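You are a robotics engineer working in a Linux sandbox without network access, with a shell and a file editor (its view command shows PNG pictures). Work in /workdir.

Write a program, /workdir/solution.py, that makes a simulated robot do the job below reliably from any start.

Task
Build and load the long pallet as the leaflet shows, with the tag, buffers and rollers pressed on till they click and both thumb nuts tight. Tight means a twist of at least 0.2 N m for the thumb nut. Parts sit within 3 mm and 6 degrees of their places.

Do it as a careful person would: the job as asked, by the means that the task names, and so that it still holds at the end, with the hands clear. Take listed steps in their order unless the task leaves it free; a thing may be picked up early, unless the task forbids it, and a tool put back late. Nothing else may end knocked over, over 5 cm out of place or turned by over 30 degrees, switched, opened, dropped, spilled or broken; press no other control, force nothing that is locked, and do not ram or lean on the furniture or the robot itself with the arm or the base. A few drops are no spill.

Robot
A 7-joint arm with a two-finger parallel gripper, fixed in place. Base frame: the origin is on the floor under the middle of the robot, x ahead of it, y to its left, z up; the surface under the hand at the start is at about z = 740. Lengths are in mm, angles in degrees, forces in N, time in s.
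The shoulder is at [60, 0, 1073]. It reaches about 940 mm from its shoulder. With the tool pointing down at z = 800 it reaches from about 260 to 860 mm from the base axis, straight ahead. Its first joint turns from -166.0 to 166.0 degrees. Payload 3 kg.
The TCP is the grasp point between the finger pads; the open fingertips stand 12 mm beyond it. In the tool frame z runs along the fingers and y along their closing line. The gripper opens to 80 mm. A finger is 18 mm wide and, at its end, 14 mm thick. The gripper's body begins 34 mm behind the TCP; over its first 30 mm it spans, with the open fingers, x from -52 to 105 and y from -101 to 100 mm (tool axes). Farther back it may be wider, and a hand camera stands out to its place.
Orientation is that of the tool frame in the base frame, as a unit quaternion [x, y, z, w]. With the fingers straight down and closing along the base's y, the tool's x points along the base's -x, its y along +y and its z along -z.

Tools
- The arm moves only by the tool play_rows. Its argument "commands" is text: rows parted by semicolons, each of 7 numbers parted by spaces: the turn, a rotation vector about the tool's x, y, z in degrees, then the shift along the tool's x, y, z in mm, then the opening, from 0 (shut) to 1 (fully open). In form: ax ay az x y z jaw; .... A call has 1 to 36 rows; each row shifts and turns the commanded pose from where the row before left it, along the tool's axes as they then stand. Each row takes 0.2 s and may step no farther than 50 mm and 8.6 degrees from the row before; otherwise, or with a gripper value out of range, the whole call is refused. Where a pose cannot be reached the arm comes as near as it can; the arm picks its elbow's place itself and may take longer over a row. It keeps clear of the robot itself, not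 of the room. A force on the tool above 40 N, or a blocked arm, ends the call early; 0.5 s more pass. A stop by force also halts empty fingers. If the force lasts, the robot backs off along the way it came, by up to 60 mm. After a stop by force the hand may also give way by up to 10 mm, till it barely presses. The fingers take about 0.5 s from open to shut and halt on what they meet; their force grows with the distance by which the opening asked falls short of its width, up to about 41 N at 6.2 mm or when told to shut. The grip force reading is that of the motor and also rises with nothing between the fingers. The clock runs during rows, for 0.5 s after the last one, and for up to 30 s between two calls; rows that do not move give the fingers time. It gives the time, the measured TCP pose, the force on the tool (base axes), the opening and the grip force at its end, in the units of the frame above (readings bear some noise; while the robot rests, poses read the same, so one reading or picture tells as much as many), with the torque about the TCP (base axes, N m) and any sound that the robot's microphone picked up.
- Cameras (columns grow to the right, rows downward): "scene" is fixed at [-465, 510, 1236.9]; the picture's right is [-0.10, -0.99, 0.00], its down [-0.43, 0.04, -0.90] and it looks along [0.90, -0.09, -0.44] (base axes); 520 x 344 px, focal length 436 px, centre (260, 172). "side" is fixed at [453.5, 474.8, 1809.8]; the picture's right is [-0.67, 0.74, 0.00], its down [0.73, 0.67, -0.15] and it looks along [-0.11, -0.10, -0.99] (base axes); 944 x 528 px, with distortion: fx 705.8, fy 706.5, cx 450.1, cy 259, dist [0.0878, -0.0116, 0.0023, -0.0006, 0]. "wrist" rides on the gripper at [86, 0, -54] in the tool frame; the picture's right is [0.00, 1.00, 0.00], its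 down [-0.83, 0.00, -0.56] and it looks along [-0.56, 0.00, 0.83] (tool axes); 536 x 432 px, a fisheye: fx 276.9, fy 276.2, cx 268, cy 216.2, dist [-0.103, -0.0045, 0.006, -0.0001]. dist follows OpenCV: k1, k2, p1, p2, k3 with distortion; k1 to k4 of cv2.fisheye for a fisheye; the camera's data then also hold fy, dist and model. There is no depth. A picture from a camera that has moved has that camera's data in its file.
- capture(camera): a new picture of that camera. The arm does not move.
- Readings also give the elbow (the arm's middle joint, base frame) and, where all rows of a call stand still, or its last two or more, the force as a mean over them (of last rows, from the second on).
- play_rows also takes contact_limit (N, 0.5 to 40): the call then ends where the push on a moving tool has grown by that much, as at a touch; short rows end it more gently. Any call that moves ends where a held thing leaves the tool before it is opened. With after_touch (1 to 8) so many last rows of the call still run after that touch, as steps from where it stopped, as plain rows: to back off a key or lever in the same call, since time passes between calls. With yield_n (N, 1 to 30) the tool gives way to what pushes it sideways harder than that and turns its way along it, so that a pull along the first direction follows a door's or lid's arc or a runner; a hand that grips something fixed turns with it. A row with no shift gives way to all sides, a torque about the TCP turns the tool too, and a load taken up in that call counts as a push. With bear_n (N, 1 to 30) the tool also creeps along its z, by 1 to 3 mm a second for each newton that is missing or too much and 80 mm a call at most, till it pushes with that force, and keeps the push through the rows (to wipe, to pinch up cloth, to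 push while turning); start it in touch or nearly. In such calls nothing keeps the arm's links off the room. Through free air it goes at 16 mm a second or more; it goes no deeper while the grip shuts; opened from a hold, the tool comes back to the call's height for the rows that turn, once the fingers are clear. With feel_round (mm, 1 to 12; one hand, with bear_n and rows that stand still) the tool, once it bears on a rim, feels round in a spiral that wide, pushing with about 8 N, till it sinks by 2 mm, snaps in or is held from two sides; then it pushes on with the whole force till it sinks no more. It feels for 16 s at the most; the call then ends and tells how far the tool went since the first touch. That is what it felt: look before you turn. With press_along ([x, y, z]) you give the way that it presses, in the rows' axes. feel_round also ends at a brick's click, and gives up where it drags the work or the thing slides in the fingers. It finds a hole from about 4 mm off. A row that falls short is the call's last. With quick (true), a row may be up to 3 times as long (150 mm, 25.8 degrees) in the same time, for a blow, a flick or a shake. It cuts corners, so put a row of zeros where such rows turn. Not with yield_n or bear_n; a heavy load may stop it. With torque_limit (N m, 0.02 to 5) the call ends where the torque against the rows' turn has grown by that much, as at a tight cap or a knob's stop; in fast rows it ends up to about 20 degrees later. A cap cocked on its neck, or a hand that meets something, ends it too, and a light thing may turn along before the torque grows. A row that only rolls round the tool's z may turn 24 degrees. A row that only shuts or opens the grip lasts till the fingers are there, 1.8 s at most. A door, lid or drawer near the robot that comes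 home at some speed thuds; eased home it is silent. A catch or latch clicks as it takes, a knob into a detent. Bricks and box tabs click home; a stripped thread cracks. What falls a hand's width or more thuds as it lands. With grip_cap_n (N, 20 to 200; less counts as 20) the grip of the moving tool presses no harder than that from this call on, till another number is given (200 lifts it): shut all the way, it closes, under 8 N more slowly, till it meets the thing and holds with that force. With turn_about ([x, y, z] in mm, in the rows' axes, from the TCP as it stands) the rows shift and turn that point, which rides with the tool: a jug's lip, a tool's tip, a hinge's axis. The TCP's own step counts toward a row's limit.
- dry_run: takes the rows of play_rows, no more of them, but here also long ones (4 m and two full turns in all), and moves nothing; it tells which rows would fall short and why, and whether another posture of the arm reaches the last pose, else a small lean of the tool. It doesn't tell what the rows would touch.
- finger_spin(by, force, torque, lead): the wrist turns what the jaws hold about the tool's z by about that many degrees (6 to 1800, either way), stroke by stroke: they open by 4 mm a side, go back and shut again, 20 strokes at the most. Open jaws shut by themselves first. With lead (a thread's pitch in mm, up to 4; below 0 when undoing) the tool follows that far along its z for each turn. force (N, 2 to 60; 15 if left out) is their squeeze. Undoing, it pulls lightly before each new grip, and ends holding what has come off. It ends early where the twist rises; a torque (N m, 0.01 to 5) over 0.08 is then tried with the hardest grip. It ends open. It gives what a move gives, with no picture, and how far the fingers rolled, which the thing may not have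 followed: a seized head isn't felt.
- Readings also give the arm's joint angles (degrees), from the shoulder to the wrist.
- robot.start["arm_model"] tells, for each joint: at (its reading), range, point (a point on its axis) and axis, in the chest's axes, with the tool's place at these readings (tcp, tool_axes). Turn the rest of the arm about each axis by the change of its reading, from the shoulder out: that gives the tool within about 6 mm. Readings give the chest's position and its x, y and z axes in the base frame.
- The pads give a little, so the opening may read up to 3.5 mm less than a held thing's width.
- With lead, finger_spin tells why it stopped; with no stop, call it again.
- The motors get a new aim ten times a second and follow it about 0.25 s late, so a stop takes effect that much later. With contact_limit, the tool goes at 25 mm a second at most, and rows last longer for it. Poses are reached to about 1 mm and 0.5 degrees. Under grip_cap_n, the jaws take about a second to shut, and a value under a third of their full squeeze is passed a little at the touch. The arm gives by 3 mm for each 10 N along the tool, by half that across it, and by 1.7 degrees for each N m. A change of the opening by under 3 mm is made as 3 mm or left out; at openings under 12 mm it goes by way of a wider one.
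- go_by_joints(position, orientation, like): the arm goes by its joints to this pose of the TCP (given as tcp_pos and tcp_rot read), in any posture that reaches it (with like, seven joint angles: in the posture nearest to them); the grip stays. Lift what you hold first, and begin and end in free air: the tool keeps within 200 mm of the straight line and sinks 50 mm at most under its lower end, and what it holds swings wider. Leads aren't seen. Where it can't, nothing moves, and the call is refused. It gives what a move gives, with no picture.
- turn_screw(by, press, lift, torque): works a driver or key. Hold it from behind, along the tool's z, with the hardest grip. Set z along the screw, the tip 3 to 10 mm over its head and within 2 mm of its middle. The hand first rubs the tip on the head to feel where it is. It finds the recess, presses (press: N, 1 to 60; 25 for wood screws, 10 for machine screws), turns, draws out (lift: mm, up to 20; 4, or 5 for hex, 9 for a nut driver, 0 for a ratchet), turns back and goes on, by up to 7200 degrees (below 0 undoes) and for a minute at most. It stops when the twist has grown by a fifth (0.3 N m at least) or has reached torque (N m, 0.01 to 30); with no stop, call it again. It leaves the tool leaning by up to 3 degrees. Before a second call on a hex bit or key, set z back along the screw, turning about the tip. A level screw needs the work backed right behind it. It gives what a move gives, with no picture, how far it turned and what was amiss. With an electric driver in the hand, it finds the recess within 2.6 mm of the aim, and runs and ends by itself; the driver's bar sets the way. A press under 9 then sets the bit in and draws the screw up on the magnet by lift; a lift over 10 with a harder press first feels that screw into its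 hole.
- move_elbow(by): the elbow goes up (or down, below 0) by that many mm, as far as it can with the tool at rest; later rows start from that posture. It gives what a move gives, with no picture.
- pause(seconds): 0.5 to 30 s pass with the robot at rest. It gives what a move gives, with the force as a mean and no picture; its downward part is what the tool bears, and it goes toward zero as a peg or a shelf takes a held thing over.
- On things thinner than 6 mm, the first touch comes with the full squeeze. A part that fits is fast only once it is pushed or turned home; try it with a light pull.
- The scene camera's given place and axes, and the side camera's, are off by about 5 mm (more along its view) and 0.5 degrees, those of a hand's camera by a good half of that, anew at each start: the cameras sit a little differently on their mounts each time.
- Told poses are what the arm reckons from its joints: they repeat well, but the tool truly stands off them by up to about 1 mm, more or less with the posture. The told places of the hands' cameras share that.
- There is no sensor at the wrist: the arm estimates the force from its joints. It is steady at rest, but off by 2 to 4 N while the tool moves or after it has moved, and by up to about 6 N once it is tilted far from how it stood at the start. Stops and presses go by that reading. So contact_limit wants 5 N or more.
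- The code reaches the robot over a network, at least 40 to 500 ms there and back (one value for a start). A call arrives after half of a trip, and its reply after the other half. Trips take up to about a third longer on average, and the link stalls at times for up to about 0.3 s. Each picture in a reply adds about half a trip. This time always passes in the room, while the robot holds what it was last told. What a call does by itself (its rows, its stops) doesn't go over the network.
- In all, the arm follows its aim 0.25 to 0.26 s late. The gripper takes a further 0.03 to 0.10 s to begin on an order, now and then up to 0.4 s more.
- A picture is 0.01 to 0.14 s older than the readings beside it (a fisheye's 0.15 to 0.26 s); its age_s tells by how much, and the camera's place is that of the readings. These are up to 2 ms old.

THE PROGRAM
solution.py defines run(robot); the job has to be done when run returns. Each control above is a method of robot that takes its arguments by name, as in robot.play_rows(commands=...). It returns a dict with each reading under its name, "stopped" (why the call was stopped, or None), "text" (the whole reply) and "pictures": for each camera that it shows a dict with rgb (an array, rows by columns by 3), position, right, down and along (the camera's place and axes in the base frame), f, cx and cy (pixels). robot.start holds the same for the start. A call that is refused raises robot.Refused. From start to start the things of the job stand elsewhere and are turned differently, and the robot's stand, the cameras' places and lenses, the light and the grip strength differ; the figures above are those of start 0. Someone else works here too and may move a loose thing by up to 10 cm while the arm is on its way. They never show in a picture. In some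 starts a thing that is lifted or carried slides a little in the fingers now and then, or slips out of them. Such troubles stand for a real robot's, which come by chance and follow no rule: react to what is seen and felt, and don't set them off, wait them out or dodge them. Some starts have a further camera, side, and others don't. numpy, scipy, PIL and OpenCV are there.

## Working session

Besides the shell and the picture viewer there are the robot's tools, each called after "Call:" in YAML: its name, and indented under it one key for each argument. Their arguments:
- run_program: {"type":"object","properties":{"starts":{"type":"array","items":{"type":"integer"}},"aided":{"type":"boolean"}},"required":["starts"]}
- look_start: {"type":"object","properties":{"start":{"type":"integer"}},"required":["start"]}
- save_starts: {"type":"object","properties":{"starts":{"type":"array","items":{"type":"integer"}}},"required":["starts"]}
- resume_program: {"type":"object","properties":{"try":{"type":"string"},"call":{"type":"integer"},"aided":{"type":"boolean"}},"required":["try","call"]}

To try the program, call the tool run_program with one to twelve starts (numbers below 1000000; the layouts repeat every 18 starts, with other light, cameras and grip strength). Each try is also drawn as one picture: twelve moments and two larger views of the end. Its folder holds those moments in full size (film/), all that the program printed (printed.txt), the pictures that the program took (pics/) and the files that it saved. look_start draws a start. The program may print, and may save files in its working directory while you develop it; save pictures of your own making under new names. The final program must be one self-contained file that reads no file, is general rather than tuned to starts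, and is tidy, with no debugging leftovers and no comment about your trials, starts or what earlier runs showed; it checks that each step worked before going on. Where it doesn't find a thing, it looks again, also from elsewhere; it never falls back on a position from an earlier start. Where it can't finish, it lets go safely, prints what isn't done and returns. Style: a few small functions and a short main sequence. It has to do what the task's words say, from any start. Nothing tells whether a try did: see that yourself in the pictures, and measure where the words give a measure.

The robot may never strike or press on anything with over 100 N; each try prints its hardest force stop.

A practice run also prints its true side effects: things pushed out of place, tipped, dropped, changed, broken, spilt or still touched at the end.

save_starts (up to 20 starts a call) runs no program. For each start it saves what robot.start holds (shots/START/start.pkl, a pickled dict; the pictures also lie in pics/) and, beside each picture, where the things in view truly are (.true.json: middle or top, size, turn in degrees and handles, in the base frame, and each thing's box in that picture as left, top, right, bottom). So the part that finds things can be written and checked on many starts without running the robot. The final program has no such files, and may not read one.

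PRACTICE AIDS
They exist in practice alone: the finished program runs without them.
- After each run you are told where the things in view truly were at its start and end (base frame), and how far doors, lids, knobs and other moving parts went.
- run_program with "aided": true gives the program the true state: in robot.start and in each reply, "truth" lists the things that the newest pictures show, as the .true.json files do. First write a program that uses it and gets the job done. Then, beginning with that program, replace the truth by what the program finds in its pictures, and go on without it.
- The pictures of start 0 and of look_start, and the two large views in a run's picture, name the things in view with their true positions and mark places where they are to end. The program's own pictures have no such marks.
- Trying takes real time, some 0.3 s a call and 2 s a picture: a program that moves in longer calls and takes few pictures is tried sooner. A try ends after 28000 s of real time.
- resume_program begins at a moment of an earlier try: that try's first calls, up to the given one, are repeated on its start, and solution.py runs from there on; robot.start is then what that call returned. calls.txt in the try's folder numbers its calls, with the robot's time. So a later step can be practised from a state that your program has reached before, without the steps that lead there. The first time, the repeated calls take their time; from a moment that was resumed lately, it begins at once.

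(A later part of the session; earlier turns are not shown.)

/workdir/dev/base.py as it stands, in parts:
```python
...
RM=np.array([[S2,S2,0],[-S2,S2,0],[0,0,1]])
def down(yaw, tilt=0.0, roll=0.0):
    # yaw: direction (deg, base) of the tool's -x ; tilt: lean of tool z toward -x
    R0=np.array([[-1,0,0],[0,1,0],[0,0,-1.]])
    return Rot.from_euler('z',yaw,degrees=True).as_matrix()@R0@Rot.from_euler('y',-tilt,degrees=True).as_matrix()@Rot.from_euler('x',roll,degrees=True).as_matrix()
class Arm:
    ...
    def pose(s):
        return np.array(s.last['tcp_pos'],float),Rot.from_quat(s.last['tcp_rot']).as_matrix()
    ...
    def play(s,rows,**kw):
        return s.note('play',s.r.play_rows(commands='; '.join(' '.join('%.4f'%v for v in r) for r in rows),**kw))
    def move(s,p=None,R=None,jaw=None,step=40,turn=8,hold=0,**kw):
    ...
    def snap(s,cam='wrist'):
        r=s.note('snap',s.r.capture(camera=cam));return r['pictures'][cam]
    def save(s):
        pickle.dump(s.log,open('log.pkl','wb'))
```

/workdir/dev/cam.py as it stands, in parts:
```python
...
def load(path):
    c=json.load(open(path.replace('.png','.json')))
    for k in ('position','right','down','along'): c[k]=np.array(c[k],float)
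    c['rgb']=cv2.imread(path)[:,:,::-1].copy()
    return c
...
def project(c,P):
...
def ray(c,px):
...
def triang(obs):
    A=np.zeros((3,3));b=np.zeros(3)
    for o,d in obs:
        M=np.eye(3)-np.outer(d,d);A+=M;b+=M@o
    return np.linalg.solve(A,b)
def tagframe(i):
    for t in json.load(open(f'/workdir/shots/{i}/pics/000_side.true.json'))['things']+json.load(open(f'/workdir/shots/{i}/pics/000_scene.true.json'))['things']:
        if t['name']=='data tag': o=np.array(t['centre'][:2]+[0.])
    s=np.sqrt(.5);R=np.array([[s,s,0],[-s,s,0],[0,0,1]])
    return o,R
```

Call:
run_program:
  starts: [8]
  aided: true

```text
start 8: the program ran to its end; ended at 50 s after 44 calls; force stops 0; side effects: none; picture: runs/003_start8/film.png
truly, at the start (base frame, mm): dowel pin middle [501.0, 366.0, 765.0], turned -45.0 degrees; nest block middle [279.0, 760.0, 756.0], turned -44.0 degrees; terminal strip middle [81.0, 681.0, 756.0], turned 149.0 degrees; dowel pin middle [540.0, 327.0, 765.0], turned -45.0 degrees; nest block middle [228.0, 709.0, 756.0], turned -47.0 degrees; terminal strip middle [158.0, 539.0, 754.0], turned -61.0 degrees; sensor flag middle [537.0, 233.0, 768.0], turned -45.0 degrees; corner roller middle [337.0, 406.0, 755.0], turned 21.0 degrees; corner roller middle [481.0, 602.0, 755.0], turned -104.0 degrees; corner roller middle [574.0, 455.0, 755.0], turned -79.0 degrees; corner roller middle [629.0, 426.0, 755.0], turned -155.0 degrees; end buffer middle [435.0, 327.0, 757.0], turned -9.0 degrees; thumb nut middle [679.0, 399.0, 756.0], turned 160.0 degrees; end buffer middle [491.0, 279.0, 757.0], turned -45.0 degrees; thumb nut middle [557.0, 191.0, 756.0], turned 129.0 degrees; data tag middle [585.0, 281.0, 758.0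], turned -45.0 degrees
truly, at the end (base frame, mm): dowel pin middle [501.0, 366.0, 765.0], turned -45.0 degrees; nest block middle [279.0, 760.0, 756.0], turned -44.0 degrees; terminal strip middle [81.0, 681.0, 756.0], turned 149.0 degrees; dowel pin middle [540.0, 327.0, 765.0], turned -45.0 degrees; nest block middle [228.0, 709.0, 756.0], turned -47.0 degrees; terminal strip middle [158.0, 539.0, 754.0], turned -61.0 degrees; sensor flag middle [537.0, 233.0, 768.0], turned -45.0 degrees; corner roller middle [337.0, 406.0, 755.0], turned 21.0 degrees; corner roller middle [481.0, 602.0, 755.0], turned -104.0 degrees; corner roller middle [574.0, 455.0, 755.0], turned -79.0 degrees; corner roller middle [629.0, 426.0, 755.0], turned -155.0 degrees; end buffer middle [435.0, 327.0, 757.0], turned -9.0 degrees; thumb nut middle [679.0, 399.0, 756.0], turned 160.0 degrees; end buffer middle [491.0, 279.0, 757.0], turned -45.0 degrees; thumb nut middle [557.0, 191.0, 756.0], turned 129.0 degrees; data tag middle [585.0, 281.0, 758.0], turned -45.0 degrees
, 0.7]
wrist_torque: [-0.03, 0.09, -0.09]
gripper_width: 79.9
grip_force: 0.0
joint angles: [60.0, 2.8, -0.7, 126.2, 0.0, 50.8, 14.2]
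elbow: [110.0, 84.1, 1385.0]
joints allow a turn about the tool's z of: [100.0, -220.0]
chest position: [0.0, -0.0, 1073.0]
chest axes: [[1.0, 0.0, 0.0], [0.0, 1.0, 0.0], [0.0, 0.0, 1.0]]
dict_keys(['stopped', 'text', 't', 'tcp_pos', 'tcp_rot', 'force', 'wrist_torque', 'gripper_width', 'grip_force', 'joint angles', 'elbow', "joints allow a turn about the tool's z of", 'chest position', 'chest axes', 'truth', 'pictures'])
taken
dict_keys(['stopped', 'text', 'taken', 'truth', 'pictures'])
move err [ 1.12 -0.35 -0.5 ] [0.38 0.2  0.18] F [-0.5, 2.8, 0.2] w 79.9 t 6.2 None []
move err [ 0.52 -0.56 -0.9 ] [-0.31  0.04  0.16] F [-0.9, 0.4, 0.7] w 79.9 t 8.3 None []
move err [0.23 0.34 0.8 ] [ 0.03 -0.3  -0.16] F [-0.5, 0.8, -0.1] w 79.9 t 10.7 None []
move err [-0.06 -0.15 -0.3 ] [-0.12  0.39 -0.09] F [1.3, 1.5, 2.2] w 79.9 t 12.5 None []
move err [ 0.04  0.56 -0.6 ] [ 0.13  0.11 -0.03] F [0.4, -0.7, -0.3] w 79.9 t 14.6 None []
move err [-0.57 -0.24  0.8 ] [-0.08 -0.23  0.11] F [-0.5, 1.5, 0.2] w 79.9 t 16.8 None []
move err [ 0.35 -0.12 -0.5 ] [ 0.19  0.26 -0.04] F [-0.6, 0.5, 1.1] w 79.9 t 18.5 None []
move err [ 0.85  0.37 -0.1 ] [-0.1  -0.25 -0.03] F [-0.2, 1.3, 0.6] w 79.9 t 20.9 None []
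move err [-0.24  0.17  0.5 ] [-0.14 -0.12  0.02] F [-0.1, -0.2, 1.3] w 79.9 t 23.2 None []
move err [-0.56  0.31 -0.3 ] [0.21 0.09 0.08] F [0.3, 0.5, 1.4] w 79.9 t 25.3 None []
move err [ 0.74 -0.39 -0.4 ] [ 0.15 -0.06  0.08] F [-1.5, 1.6, -0.1] w 79.9 t 27.3 None []
move err [-1.05  0.1   0.2 ] [ 0.21  0.09 -0.18] F [-0.9, 0.4, -0.1] w 79.9 t 29.3 None []
move err [0.79 0.04 0.4 ] [-0.24  0.27 -0.18] F [-0.4, 2.1, -0.9] w 79.9 t 31.1 None []
move err [-0.72 -0.65  0.1 ] [-0.19 -0.45  0.08] F [0.9, -1.1, -0.9] w 79.9 t 33.2 None []
move err [ 0.18  0.15 -0.5 ] [ 0.15 -0.06  0.08] F [-0.8, -0.3, 1.1] w 79.9 t 35.3 None []
move err [-0.06 -0.14 -0.1 ] [-0.24  0.27  0.08] F [-0.4, 0.9, -0.1] w 79.9 t 37.7 None []
move err [0.3 0.1 0. ] [ 0.21  0.09 -0.03] F [-1.1, 0.4, 1.4] w 79.9 t 39.8 None []
move err [-0.62  0.08 -0.3 ] [-0.04  0.11 -0.03] F [0.3, 0.8, -0.8] w 79.9 t 41.6 None []
move err [ 0.49 -0.23  0.8 ] [-0.12 -0.3  -0.03] F [-0.7, 0.4, 0.6] w 79.9 t 43.6 None []
move err [-0.13  0.55 -0.4 ] [ 0.06  0.15 -0.03] F [-1.4, 1.1, 0.5] w 79.9 t 45.8 None []
move err [0.42 0.23 0.2 ] [ 0.21  0.09 -0.03] F [-2.7, 0.4, 1.3] w 79.9 t 49.6 None []
```

```bash
cd /workdir; ls runs/003_start8 runs/003_start8/pics | head -70; head -c 600 runs/003_start8/printed.txt; echo; head -5 runs/003_start8/calls.txt | cut -c1-300; python3 -c "
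import cv2,numpy as np,glob
f=sorted(glob.glob('runs/003_start8/pics/*wrist.png'))
print(len(f))
ims=[cv2.imread(x) for x in f]
cv2.imwrite('tmp/m.png',np.vstack([np.hstack(ims[j:j+3]) for j in (2,5,8)]))
"
```

```text
runs/003_start8:
calls.txt
film
film.png
log.pkl
pics
printed.txt
solution.py

runs/003_start8/pics:
000_scene.json
000_scene.png
000_side.json
000_side.png
000_wrist.json
000_wrist.png
002_wrist.json
002_wrist.png
005_wrist.json
005_wrist.png
007_wrist.json
007_wrist.png
009_wrist.json
009_wrist.png
012_wrist.json
012_wrist.png
014_wrist.json
014_wrist.png
016_wrist.json
016_wrist.png
019_wrist.json
019_wrist.png
021_wrist.json
021_wrist.png
023_wrist.json
023_wrist.png
026_wrist.json
026_wrist.png
028_wrist.json
028_wrist.png
031_wrist.json
031_wrist.png
033_wrist.json
033_wrist.png
035_wrist.json
035_wrist.png
038_wrist.json
038_wrist.png
040_wrist.json
040_wrist.png
042_wrist.json
042_wrist.png
045_wrist.json
045_wrist.png
047_wrist.json
047_wrist.png
049_wrist.json
049_wrist.png
052_wrist.json
052_wrist.png
/workdir/runs/003_start8 ['.link', 'solution.py', 'printed.txt', 'pics']
[{'name': 'dowel pin', 'centre': [501.0, 366.0, 765.0], 'size': [8.0, 8.0, 34.0], 'yaw': -45.0, 'tilt': 0, 'foot_top_z': [748.0, 782.0]}, {'name': 'nest block', 'centre': [279.0, 760.0, 756.0], 'size': [150.0, 38.0, 16.0], 'yaw': -44.0, 'tilt': 0, 'foot_top_z': [748.0, 764.0]}, {'name': 'terminal strip', 'centre': [81.0, 681.0, 756.0], 'size': [88.0, 30.0, 16.0], 'yaw': 149.0, 'tilt': 0, 'foot_top_z': [748.0, 764.0]}, {'name': 'dowel pin', 'centre': [540.0, 327.0, 765.0], 'size': [8.0, 8.0, 34.0], 'yaw': -45.0, 'tilt': 0,
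1 2.8 s play_rows
2 3.1 s capture
3 6.2 s play_rows
4 6.5 s capture
5 8.3 s play_rows
23
```

View /workdir/tmp/m.png

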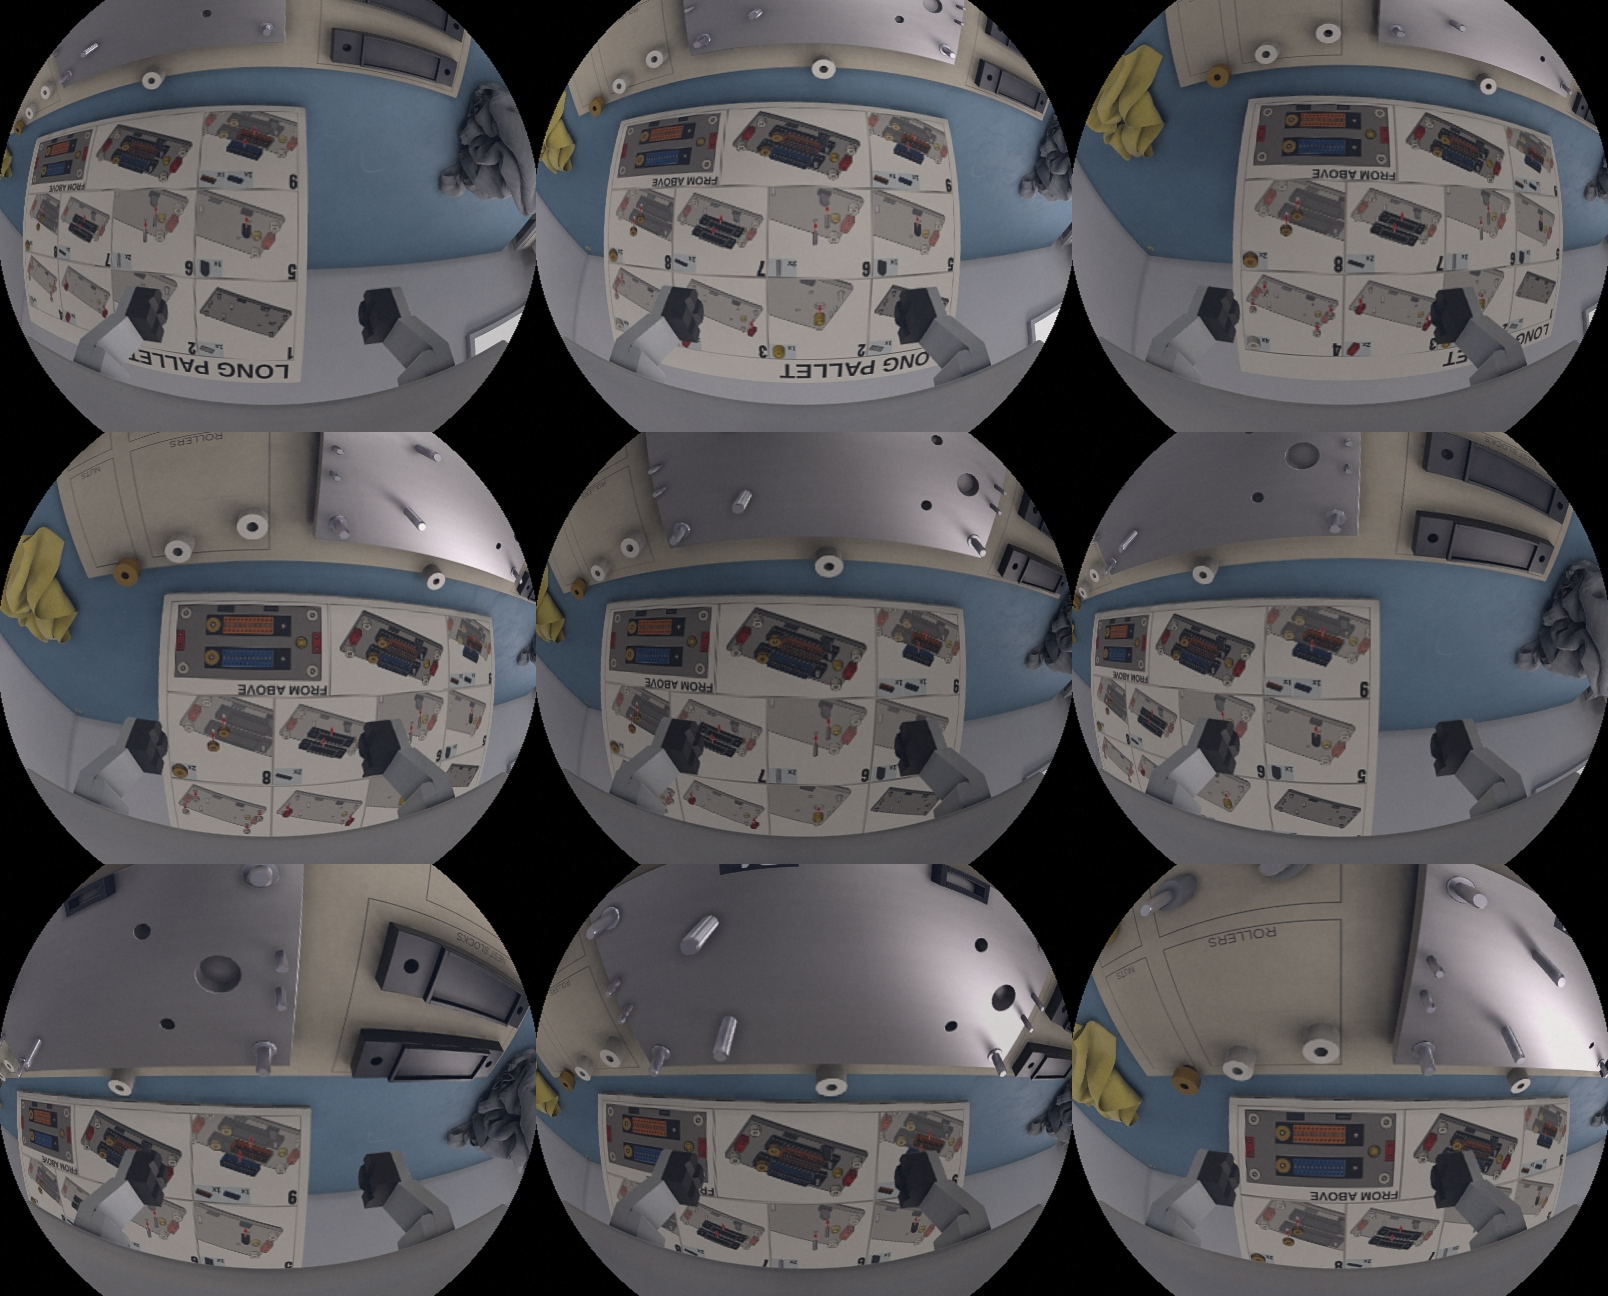

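```bash
cd /workdir; python3 -c "
import cv2,numpy as np,glob
f=sorted(glob.glob('runs/003_start8/pics/*wrist.png'))
ims=[cv2.imread(x) for x in f]
cv2.imwrite('tmp/m.png',np.vstack([np.hstack(ims[j:j+3]) for j in (11,14,17,20)]))
"
```

```text
(no output)
```

View /workdir/tmp/m.png

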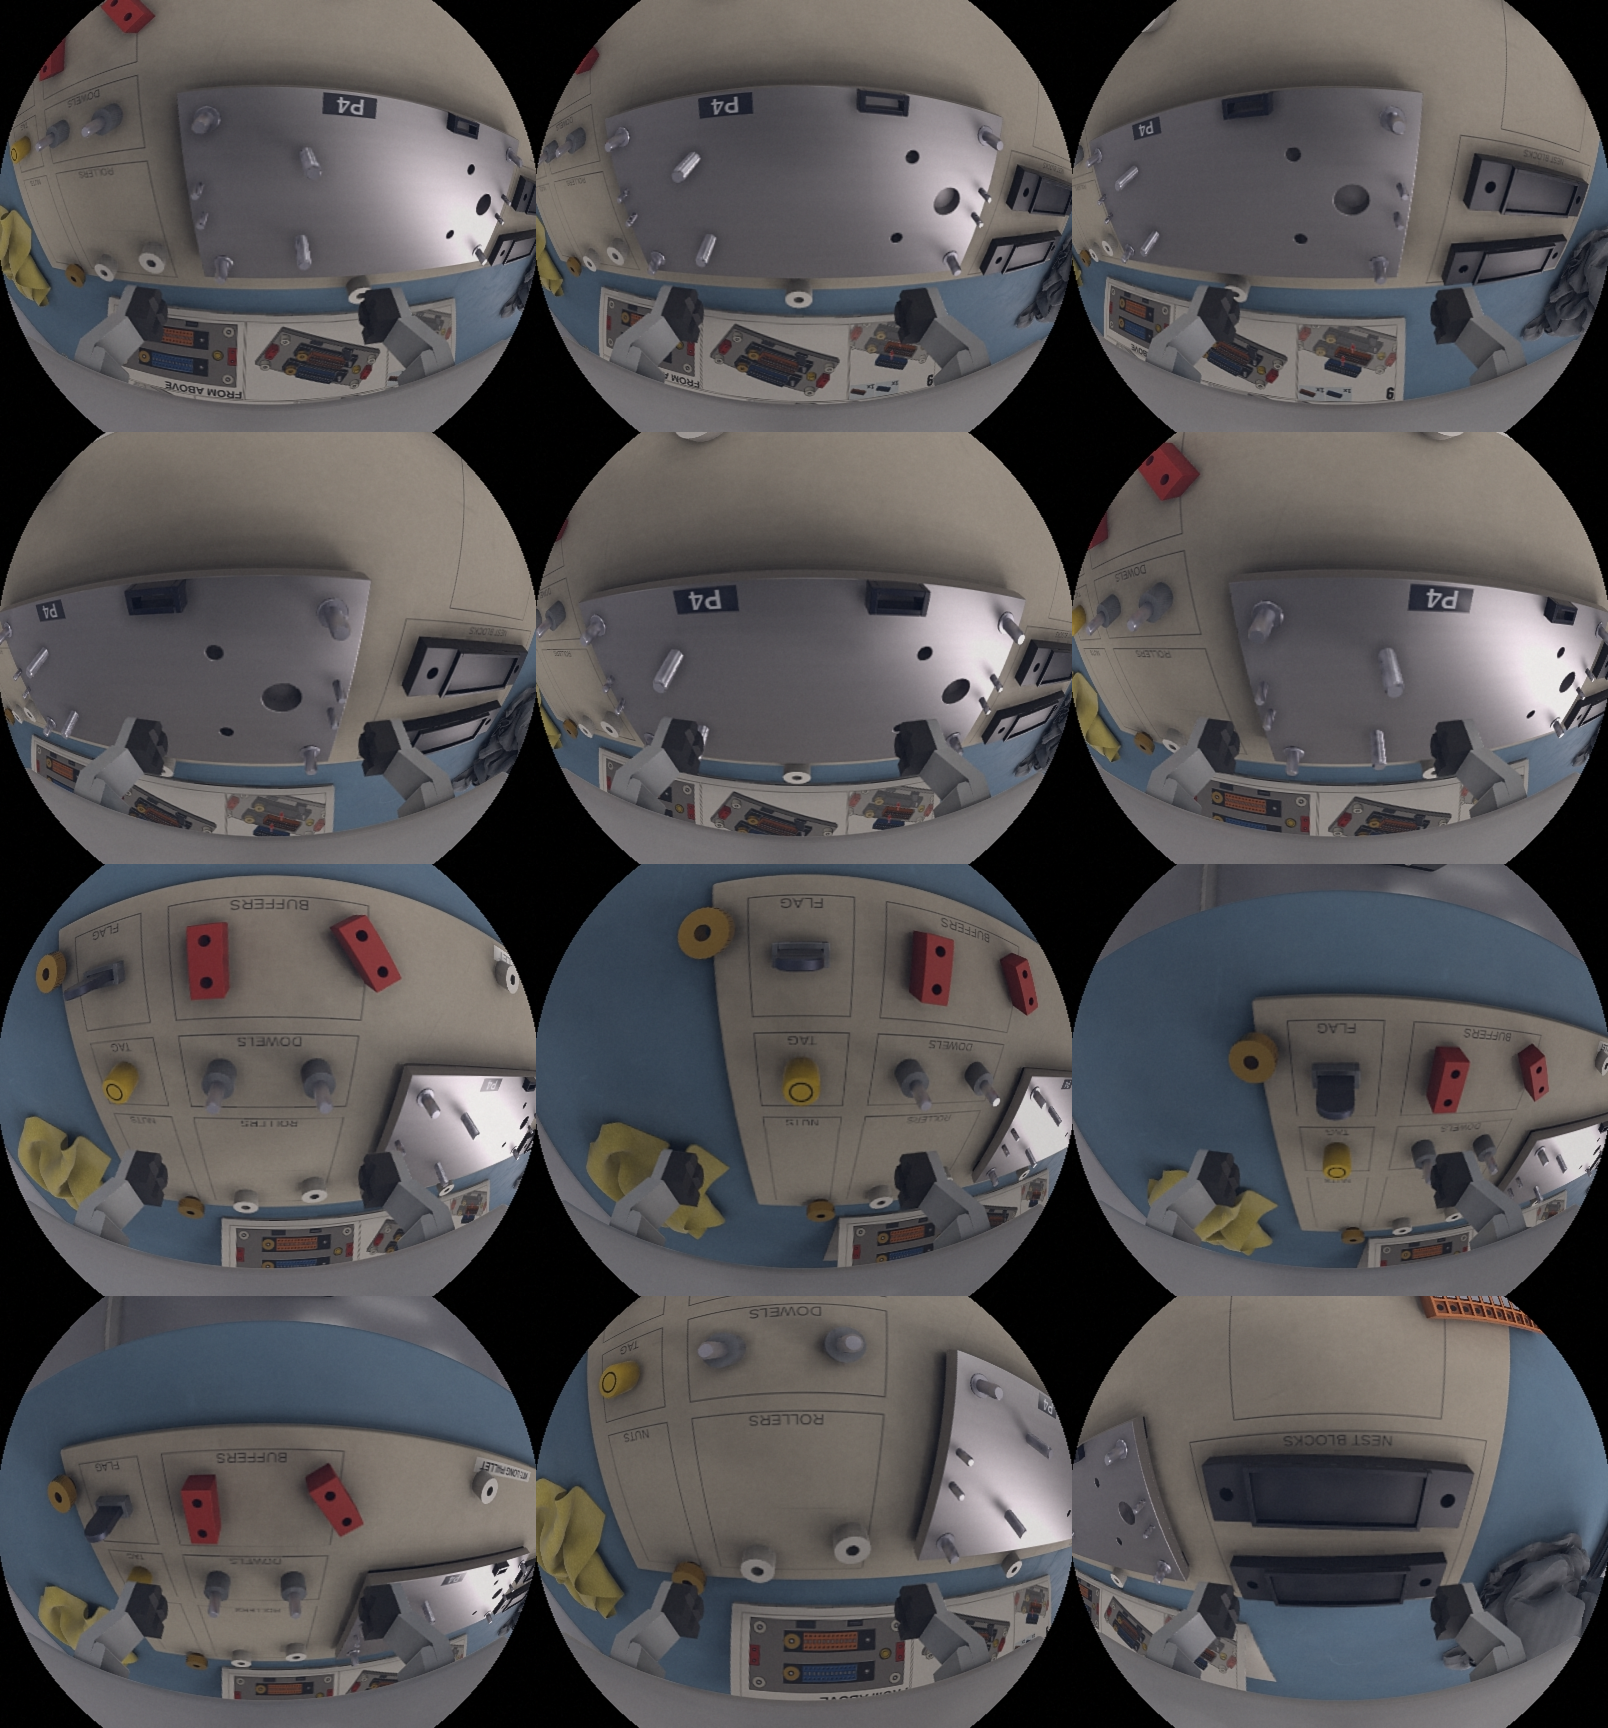

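```bash
cd /workdir; cat > tmp/a.py <<'E'
import sys,glob;sys.path.insert(0,'dev')
from cam import *
f=sorted(glob.glob('runs/003_start8/pics/*wrist.png'))
C=[load(x) for x in f];o,R=tagframe(8)
def ob(i,px):
    c=C[i]
    return (c['position']-o)@R, ray(c,px)[0]@R
BL=triang([ob(2,(306,107)),ob(3,(951-536,115)),ob(7,(1379-1072,599-432)),ob(8,(311,1107-864)),ob(6,(964-536,606-432))])
BR=triang([ob(4,(1249-1072,97)),ob(3,(620-536,118)),ob(5,(165,594-432)),ob(10,(1230-1072,1100-864))])
TL=triang([ob(2,(301,382)),ob(3,(957-536,335))])
print(BL,BR,TL)
d=ob(2,(301,382));print([d[0]+d[1]*t for t in (200,250,300)])
d=ob(4,(1240-1072,372));print([d[0]+d[1]*t for t in (200,250,300)])
print(triang([ob(2,(197,279)),ob(3,(873-536,277)),ob(7,(1262-1072,785-432)),ob(6,(870-536,785-432))]))
print(triang([ob(2,(196,183)),ob(3,(870-536,189)),ob(7,(1263-1072,698-432)),ob(6,(873-536,699-432))]))
E
python3 tmp/a.py
```

```text
[-457.69145559  199.99584298  750.06970074] [-43.27240081 184.32951388 753.31169341] [-444.81683087  305.88583863  992.67455603]
[array([-441.68135841,  249.90864492, 1007.10512688]), array([-447.18472936,  299.60485107, 1007.10640859]), array([-452.6881003 ,  349.30105723, 1007.10769031])]
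[array([ -70.41069431,  238.21755571, 1008.07873697]), array([ -52.97622688,  285.07937791, 1008.17342121]), array([ -35.54175945,  331.94120012, 1008.26810545])]
[-345.55712243  287.28628494  909.14462279]
[-345.74109125  247.80033091  829.09891794]
```

```bash
cd /workdir; cat > dev/exp2.py <<'E'
def run(robot):
    a=Arm(robot)
    o=np.array([585,281,0.])
    W=lambda u,v,z:o+RM@np.array([u,v,z])
    a.move(W(-305,-50,1000),down(45))
    BL=np.array([-457.7,200,750]);ex=np.array([414.4,-15.7,0]);ex/=np.linalg.norm(ex)
    ev=np.array([-ex[1],ex[0],0]);l=np.radians(25);ey=ev*np.sin(l)+np.array([0,0,np.cos(l)]);n=np.cross(ex,ey)
    R=down(43,28)
    for r,y in enumerate((225,140,70)):
        for x in (58,160,262,364)[::1 if r%2==0 else -1]:
            c=BL+ex*x+ey*y+n*138
            a.move(W(*c)-R@np.array([86,0,-54]),R,hold=1);a.snap()
    a.save()
E
cat dev/base.py dev/exp2.py > solution.py
```

```text
(no output)
```

Call:
run_program:
  starts: [8]

```text
start 8: the program ran to its end; ended at 31 s after 25 calls; force stops 0; side effects: none; picture: runs/004_start8/film.png
truly, at the start (base frame, mm): dowel pin middle [501.0, 366.0, 765.0], turned -45.0 degrees; nest block middle [279.0, 760.0, 756.0], turned -44.0 degrees; terminal strip middle [81.0, 681.0, 756.0], turned 149.0 degrees; dowel pin middle [540.0, 327.0, 765.0], turned -45.0 degrees; nest block middle [228.0, 709.0, 756.0], turned -47.0 degrees; terminal strip middle [158.0, 539.0, 754.0], turned -61.0 degrees; sensor flag middle [537.0, 233.0, 768.0], turned -45.0 degrees; corner roller middle [337.0, 406.0, 755.0], turned 21.0 degrees; corner roller middle [481.0, 602.0, 755.0], turned -104.0 degrees; corner roller middle [574.0, 455.0, 755.0], turned -79.0 degrees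; corner roller middle [629.0, 426.0, 755.0], turned -155.0 degrees; end buffer middle [435.0, 327.0, 757.0], turned -9.0 degrees; thumb nut middle [679.0, 399.0, 756.0], turned 160.0 degrees; end buffer middle [491.0, 279.0, 757.0], turned -45.0 degrees; thumb nut middle [557.0, 191.0, 756.0], turned 129.0 degrees; data tag middle [585.0, 281.0, 758.0], turned -45.0 degrees
truly, at the end (base frame, mm): dowel pin middle [501.0, 366.0, 765.0], turned -45.0 degrees; nest block middle [279.0, 760.0, 756.0], turned -44.0 degrees; terminal strip middle [81.0, 681.0, 756.0], turned 149.0 degrees; dowel pin middle [540.0, 327.0, 765.0], turned -45.0 degrees; nest block middle [228.0, 709.0, 756.0], turned -47.0 degrees; terminal strip middle [158.0, 539.0, 754.0], turned -61.0 degrees; sensor flag middle [537.0, 233.0, 768.0], turned -45.0 degrees; corner roller middle [337.0, 406.0, 755.0], turned 21.0 degrees; corner roller middle [481.0, 602.0, 755.0], turned -104.0 degrees; corner roller middle [574.0, 455.0, 755.0], turned -79.0 degrees; corner roller middle [629.0, 426.0, 755.0], turned -155.0 degrees; end buffer middle [435.0, 327.0, 757.0], turned -9.0 degrees; thumb nut middle [679.0, 399.0, 756.0], turned 160.0 degrees; end buffer middle [491.0, 279.0, 757.0], turned -45.0 degrees; thumb nut middle [557.0, 191.0, 756.0], turned 129.0 degrees; data tag middle [585.0, 281.0, 758.0], turned -45.0 degrees
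move err [-0.38  0.49  0.2 ] [-0.02 -0.26 -0.18] F [0.0, 1.2, 0.7] w 79.9 t 2.8 None []
move err [ 1.3  -0.72 -1.24] [ 0.18  0.33 -0.08] F [-1.5, -0.9, -0.5] w 79.9 t 6.3 None []
move err [-0.14 -0.42 -0.44] [ 0.05 -0.12  0.18] F [-0.6, 0.0, 0.9] w 79.9 t 8.5 None []
move err [-0.28 -0.12 -0.24] [-0.15 -0.04  0.  ] F [-0.4, 1.2, -1.1] w 79.9 t 10.6 None []
move err [ 0.18 -0.01  0.26] [-0.12 -0.05  0.11] F [-1.2, 1.7, 0.3] w 79.9 t 12.6 None []
move err [-0.68  0.01 -0.1 ] [ 0.12  0.19 -0.06] F [0.0, 0.0, -0.9] w 79.9 t 14.5 None []
move err [ 0.46 -0.09 -0.2 ] [-0.11 -0.14 -0.01] F [-1.5, 0.9, -0.3] w 79.9 t 16.6 None []
move err [-0.49  0.2  -0.1 ] [ 0.18  0.33 -0.08] F [-0.3, 0.2, 0.6] w 79.9 t 18.6 None []
move err [ 1.35 -0.9   0.  ] [ 0.11 -0.43 -0.1 ] F [-0.8, 2.9, 0.6] w 79.9 t 21.4 None []
move err [-0.56  0.51  0.34] [-0.1  0.2  0.1] F [0.4, -0.8, 1.6] w 79.9 t 23.1 None []
move err [ 0.3   0.01 -0.06] [-0.06  0.1   0.09] F [1.1, 0.6, 0.8] w 79.9 t 25.9 None []
move err [-0.54 -0.18 -0.06] [-0.06  0.1   0.09] F [0.6, 1.0, -0.6] w 79.9 t 27.9 None []
move err [-0.18  0.22 -0.06] [ 0.25 -0.24 -0.25] F [-1.2, 0.7, 1.6] w 79.9 t 30.0 None []
```

```bash
cd /workdir; cat > tmp/a.py <<'E'
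import sys,glob;sys.path.insert(0,'dev')
from cam import *
f=sorted(glob.glob('runs/004_start8/pics/*wrist.png'))[1:]
C=[load(x) for x in f];o,R=tagframe(8)
BL=np.array([-457.7,200,750]);ex=np.array([414.4,-15.7,0]);ex/=np.linalg.norm(ex)
ev=np.array([-ex[1],ex[0],0]);l=np.radians(25);ey=ev*np.sin(l)+np.array([0,0,np.cos(l)]);n=np.cross(ex,ey)
rows=[];k=0
for r,y in enumerate((225,140,70)):
    row=[]
    for x in (58,160,262,364)[::1 if r%2==0 else -1]:
        X,Y=np.meshgrid(np.arange(-58,58,.25)+x,-np.arange(-48,48,.25)+(215,130,45)[r])
        P=(BL+X[...,None]*ex+Y[...,None]*ey)@R.T+o
        uv=project(C[k],P).astype(np.float32);k+=1
        row.append(cv2.convertScaleAbs(cv2.remap(C[k-1]['rgb'],uv[...,0],uv[...,1],cv2.INTER_CUBIC)[:,:,::-1],alpha=1.6))
    rows.append(np.hstack(row[::1 if r%2==0 else -1]))
cv2.imwrite('tmp/m.png',np.vstack(rows))
E
python3 tmp/a.py
```

```text
(no output)
```

View /workdir/tmp/m.png

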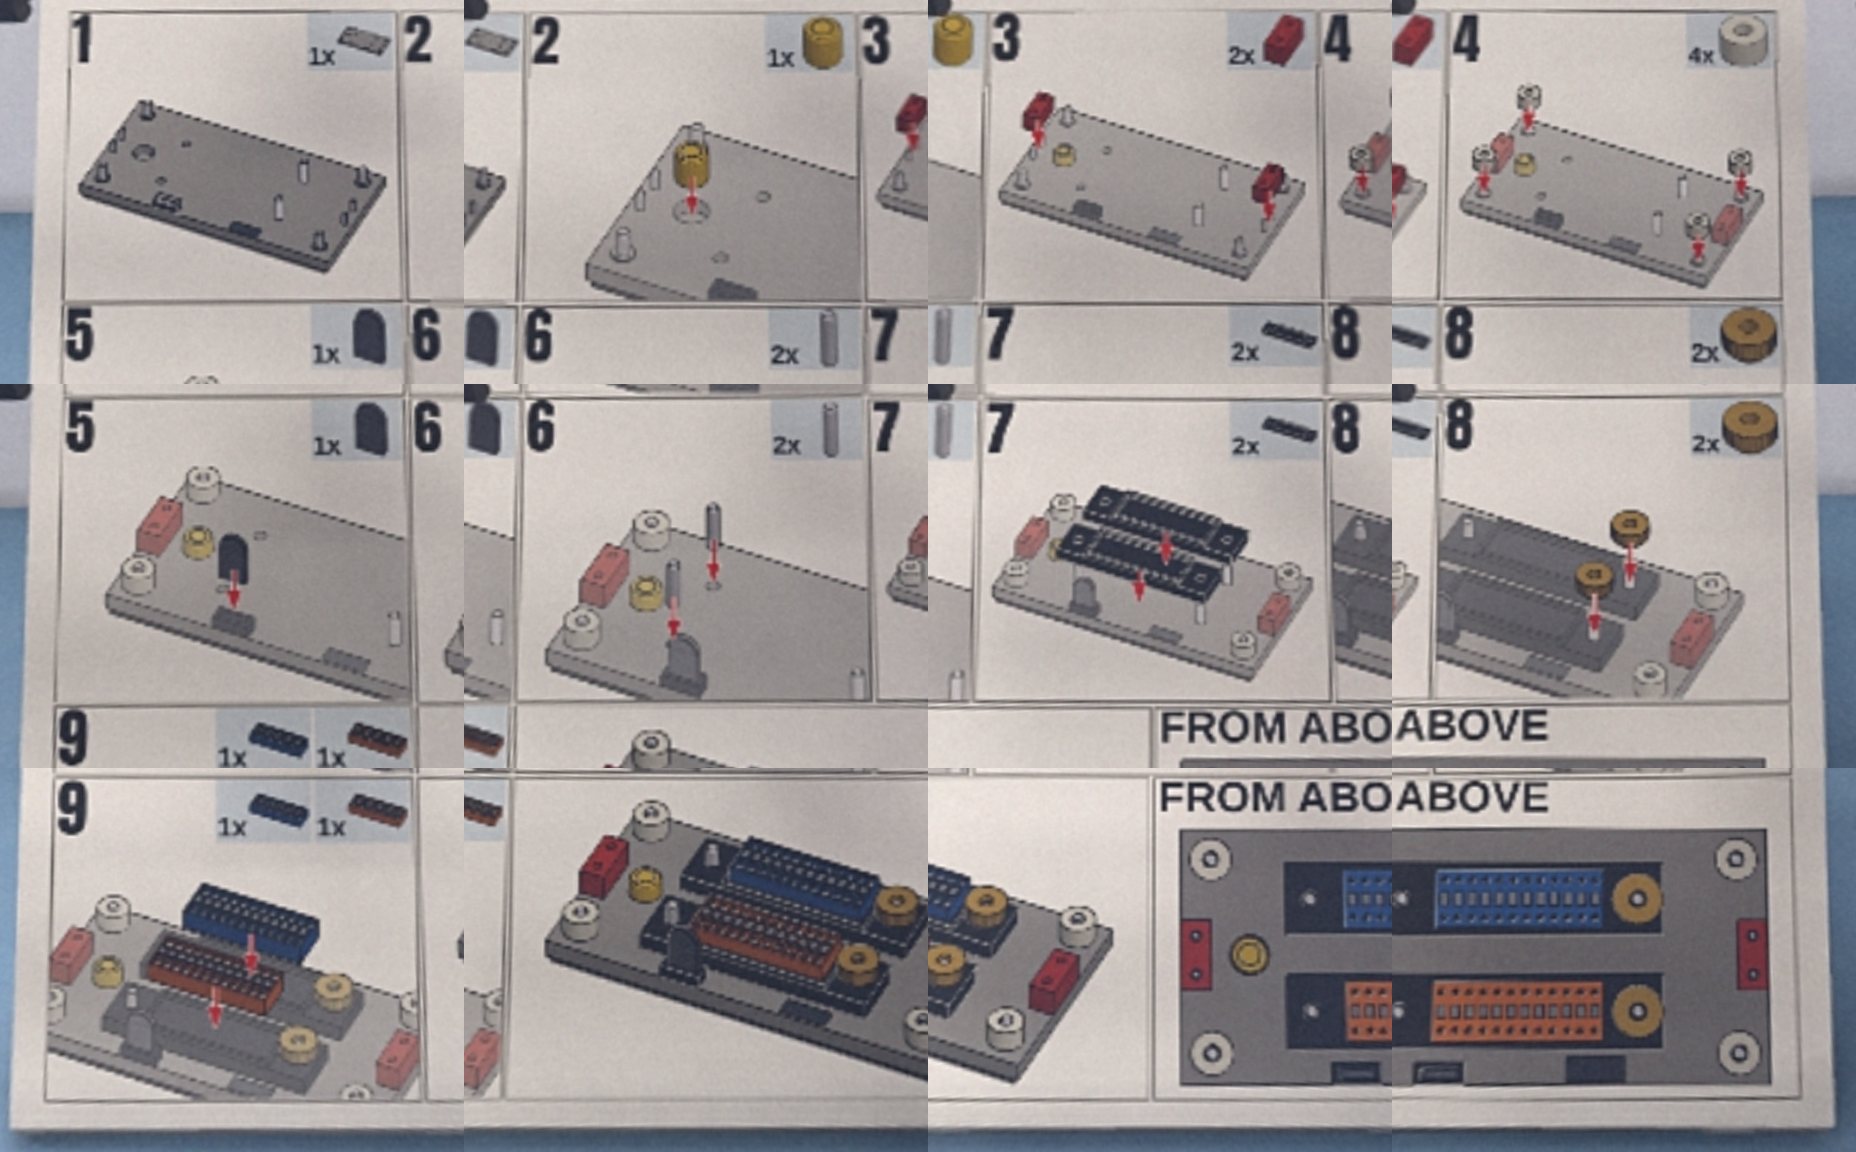

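```bash
cd /workdir
cat > tmp/tab.py <<'E'
import json,numpy as np
s=np.sqrt(.5);R=np.array([[s,s],[-s,s]])
for i in range(18):
    T={}
    for c in ['side','wrist','scene']:
        for t in json.load(open(f'shots/{i}/pics/000_{c}.true.json'))['things']:
            T[(t['name'],tuple(t['centre']))]=t
    T=[t for t in T.values() if 'board' not in t['name']]
    tag=np.array([t for t in T if t['name']=='data tag'][0]['centre'][:2])
    r=lambda p:np.hypot(p[0]-60,p[1])
    print(i,'axleBL %.0f BR %.0f'%(r(tag+R@[-419,104]),r(tag+R@[-191,104])),' far:',[(t['name'].split()[-1],round(r(t['centre']))) for t in T if r(t['centre'])>760],'near',round(min(r(t['centre']) for t in T)))
E
python3 tmp/tab.py
```

```text
0 axleBL 655 BR 625  far: [] near 427
1 axleBL 703 BR 675  far: [('block', 769)] near 488
2 axleBL 737 BR 678  far: [('block', 816)] near 479
3 axleBL 691 BR 628  far: [('block', 774)] near 448
4 axleBL 783 BR 727  far: [('block', 859), ('block', 798), ('buffer', 772)] near 515
5 axleBL 750 BR 725  far: [('block', 835), ('block', 781)] near 528
6 axleBL 737 BR 678  far: [('block', 818)] near 462
7 axleBL 670 BR 586  far: [('block', 764)] near 388
8 axleBL 718 BR 674  far: [('block', 791)] near 491
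9 axleBL 800 BR 776  far: [('block', 859), ('roller', 828), ('roller', 784), ('nut', 804)] near 576
10 axleBL 783 BR 727  far: [('block', 859), ('strip', 763), ('block', 798), ('roller', 769)] near 526
11 axleBL 690 BR 680  far: [] near 459
12 axleBL 690 BR 680  far: [] near 483
13 axleBL 750 BR 725  far: [('block', 826), ('roller', 776), ('nut', 787)] near 515
14 axleBL 813 BR 775  far: [('block', 880), ('block', 816), ('roller', 787), ('buffer', 794), ('nut', 846)] near 581
15 axleBL 739 BR 729  far: [('block', 795), ('nut', 775)] near 553
16 axleBL 691 BR 628  far: [('block', 774), ('block', 777)] near 412
17 axleBL 750 BR 725  far: [('block', 813), ('roller', 773), ('nut', 761)] near 544
```

```bash
cd /workdir
cat > dev/exp3.py <<'E'
def run(robot):
    a=Arm(robot)
    o=np.array([585,211,0.])
    W=lambda u,v,z:o+RM@np.array([u,v,z])
    a.move(W(-305,0,900),down(45))
    for k in range(3): print(a.play([[0,0,0,0,0,0,1]]*2)['tcp_pos'])
    for k in range(4): a.move(W(-305,0,900),down(45))
    for k in range(6): print(a.play([[0,0,0,.2,0,0,1]])['tcp_pos'])
    for k in range(4): print(a.play([[0,0,0,0,0,.2,1]])['tcp_pos'])
    print(robot.dry_run(commands='0 0 0 -400 0 100 1'))
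    print(robot.dry_run(commands='0 0 120 0 0 0 1'))
    print(robot.dry_run(commands='0 0 20 0 0 0 1; 0 0 0 10 0 0 1'))
    for yaw,tilt,roll,u,v,z in ((45,0,0,-305,60,860),(45,0,0,-380,60,830),(45,0,0,-230,60,830),(45,-25,0,-305,100,900),(45,15,0,-305,40,850),(45,0,20,-340,50,860),(45,0,-20,-270,50,860),
                          (-40,0,0,-305,50,860),(-40,0,0,-380,40,830),(0,0,0,-305,50,900),(90,0,0,-305,50,900),(135,0,0,-305,50,860),(135,0,0,-230,40,830),(135,0,0,-400,40,830),(200,0,0,-305,-20,860),(225,0,0,-305,-30,830)):
        a.move(W(u,v,z),down(yaw,tilt,roll),hold=2);a.snap()
    a.move(W(-305,0,900),down(135));a.move(W(-305,-40,860),down(45))
    for j in (.75,.5,.25,.1,0):
        a.move(jaw=j,hold=4);a.snap()
    a.move(W(-30,100,860),down(45),jaw=1)
    for yaw,u,v,z in ((45,-30,150,800),(45,-10,110,820),(45,109,-27,790),(45,0,10,810),(45,0,-70,810),(45,-64,0,810),(45,-428,-90,800)):
        a.move(a.pose()[0]*[1,1,0]+[0,0,850]);a.move(W(u,v,850));a.move(W(u,v,z),down(yaw),hold=2);a.snap()
    a.move(W(-305,0,900),down(45))
    for cam in ('side','scene'): a.snap(cam)
    a.save()
E
cat dev/base.py dev/exp3.py > solution.py
```

```text
(no output)
```

Call:
run_program:
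  starts: [0]

```text
start 0: the program ran to its end; ended at 139 s after 97 calls; force stops 0; side effects: none; picture: runs/005_start0/film.png
truly, at the start (base frame, mm): dowel pin middle [501.0, 296.0, 765.0], turned -45.0 degrees; nest block middle [279.0, 689.0, 756.0], turned -44.0 degrees; terminal strip middle [211.0, 442.0, 756.0], turned 5.0 degrees; dowel pin middle [540.0, 257.0, 765.0], turned -45.0 degrees; nest block middle [187.0, 680.0, 756.0], turned -30.0 degrees; terminal strip middle [99.0, 564.0, 756.0], turned 15.0 degrees; sensor flag middle [537.0, 163.0, 768.0], turned -45.0 degrees; corner roller middle [309.0, 366.0, 755.0], turned -7.0 degrees; corner roller middle [569.0, 358.0, 755.0], turned 57.0 degrees; corner roller middle [582.0, 286.0, 755.0], turned 52.0 degrees; corner roller middle [599.0, 415.0, 755.0], turned -26.0 degrees; end buffer middle [410.0, 245.0, 757.0], turned 87.0 degrees; thumb nut middle [682.0, 350.0, 753.0], turned 153.0 degrees; end buffer middle [490.0, 251.0, 757.0], turned 70.0 degrees; thumb nut middle [643.0, 115.0, 748.0], turned -28.0 degrees; data tag middle [585.0, 211.0, 758.0], turned -45.0 degrees
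truly, at the end (base frame, mm): dowel pin middle [501.0, 296.0, 765.0], turned -45.0 degrees; nest block middle [279.0, 689.0, 756.0], turned -44.0 degrees; terminal strip middle [211.0, 442.0, 756.0], turned 5.0 degrees; dowel pin middle [540.0, 257.0, 765.0], turned -45.0 degrees; nest block middle [187.0, 680.0, 756.0], turned -30.0 degrees; terminal strip middle [99.0, 564.0, 756.0], turned 15.0 degrees; sensor flag middle [537.0, 163.0, 768.0], turned -45.0 degrees; corner roller middle [309.0, 366.0, 755.0], turned -7.0 degrees; corner roller middle [569.0, 358.0, 755.0], turned 57.0 degrees; corner roller middle [582.0, 286.0, 755.0], turned 52.0 degrees; corner roller middle [599.0, 415.0, 755.0], turned -26.0 degrees; end buffer middle [410.0, 245.0, 757.0], turned 87.0 degrees; thumb nut middle [682.0, 350.0, 753.0], turned 153.0 degrees; end buffer middle [490.0, 251.0, 757.0], turned 70.0 degrees; thumb nut middle [643.0, 115.0, 748.0], turned -28.0 degrees; data tag middle [585.0, 211.0, 758.0], turned -45.0 degrees
7  0.03] F [0.0, 0.2, 0.0] w 80.0 t 76.0 None []
move err [0.35 0.52 0.1 ] [-0.11 -0.04 -0.13] F [1.2, 0.1, -0.1] w 80.0 t 79.3 None []
move err [0.2 0.1 0.1] [-0.    0.   -0.15] F [1.0, 0.3, -0.2] w 60.0 t 81.5 None []
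move err [0. 0. 0.] [0. 0. 0.] F [1.1, 0.2, 0.1] w 40.0 t 84.2 None []
move err [0. 0. 0.] [0. 0. 0.] F [1.2, 0.2, -0.1] w 19.9 t 87.1 None []
move err [0. 0. 0.] [0. 0. 0.] F [1.1, 0.2, -0.1] w 7.9 t 89.8 None []
move err [0. 0. 0.] [0. 0. 0.] F [1.2, 0.1, 0.0] w 0.0 t 92.4 None []
move err [-1.   -0.82  0.5 ] [0.   0.   0.23] F [1.9, -0.7, -0.5] w 79.6 t 96.3 None []
move err [ 0.8  0.4 -0.1] [ 0.    0.   -0.15] F [0.3, 0.4, 0.3] w 79.6 t 98.2 None []
move err [-0.15 -0.38  0.2 ] [0.06 0.15 0.  ] F [0.6, -0.1, 1.5] w 79.6 t 99.6 None []
move err [ 0.15 -0.28 -0.5 ] [0.   0.   0.08] F [0.3, -0.2, 0.5] w 79.6 t 101.3 None []
move err [0.  0.3 0.5] [0. 0. 0.] F [0.2, -0.3, 0.6] w 79.6 t 103.4 None []
move err [-0.31 -0.25  0.2 ] [-0.06 -0.15  0.  ] F [1.4, 0.2, -0.1] w 79.6 t 104.8 None []
move err [0.09 0.15 0.1 ] [0.   0.   0.08] F [0.1, -0.7, -0.9] w 79.6 t 106.3 None []
move err [-0.1 -0.3 -1.3] [0. 0. 0.] F [0.8, -0.3, -0.5] w 79.6 t 108.1 None []
move err [0.62 0.47 1.6 ] [ 0.04 -0.11 -0.11] F [-0.3, 1.0, -0.7] w 79.6 t 110.0 None []
move err [-0.48 -0.33 -0.5 ] [ 0.06  0.15 -0.03] F [0.9, 0.2, -0.2] w 79.6 t 111.8 None []
move err [-0.1  0.4 -0.6] [0. 0. 0.] F [0.1, -1.0, -0.8] w 79.6 t 113.7 None []
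move err [-0.07  0.33  1.1 ] [ 0.15 -0.06  0.11] F [1.8, -1.1, -1.3] w 79.6 t 115.2 None []
move err [ 0.43  0.13 -0.3 ] [0.11 0.04 0.08] F [0.4, 0.3, 0.9] w 79.6 t 117.0 None []
move err [0.3 0.1 0. ] [-0.   -0.   -0.11] F [1.2, -0.4, -0.6] w 79.6 t 118.9 None []
move err [-0.1 -0.7 -0.4] [-0.06 -0.15  0.  ] F [1.0, 0.3, -0.5] w 79.6 t 120.5 None []
move err [-0.3 -0.2  0.6] [ 0.11  0.04 -0.03] F [0.8, 0.1, 0.7] w 79.6 t 122.0 None []
move err [0.4 0.3 0.1] [0.   0.   0.11] F [1.2, 0.0, -1.0] w 79.6 t 123.8 None []
move err [-0.35  0.15 -0.2 ] [ 0.06  0.15 -0.  ] F [1.5, -0.3, 0.5] w 79.6 t 125.3 None []
move err [-0.05  0.45 -0.3 ] [-0.27 -0.24  0.08] F [0.2, -1.0, 0.0] w 79.6 t 126.8 None []
move err [ 0.1 -0.6  0.4] [0. 0. 0.] F [2.4, 0.0, 0.0] w 79.6 t 129.0 None []
move err [ 0.48 -1.    0.6 ] [-0.24  0.27 -0.25] F [0.6, 0.2, -0.4] w 79.6 t 132.7 None []
move err [-0.62  1.2   0.1 ] [ 0.26 -0.02 -0.18] F [0.8, -0.3, 0.2] w 79.6 t 135.1 None []
move err [-0.23 -1.47  0.3 ] [-0.06 -0.15  0.08] F [0.0, 0.1, 0.0] w 79.6 t 137.7 None []
```

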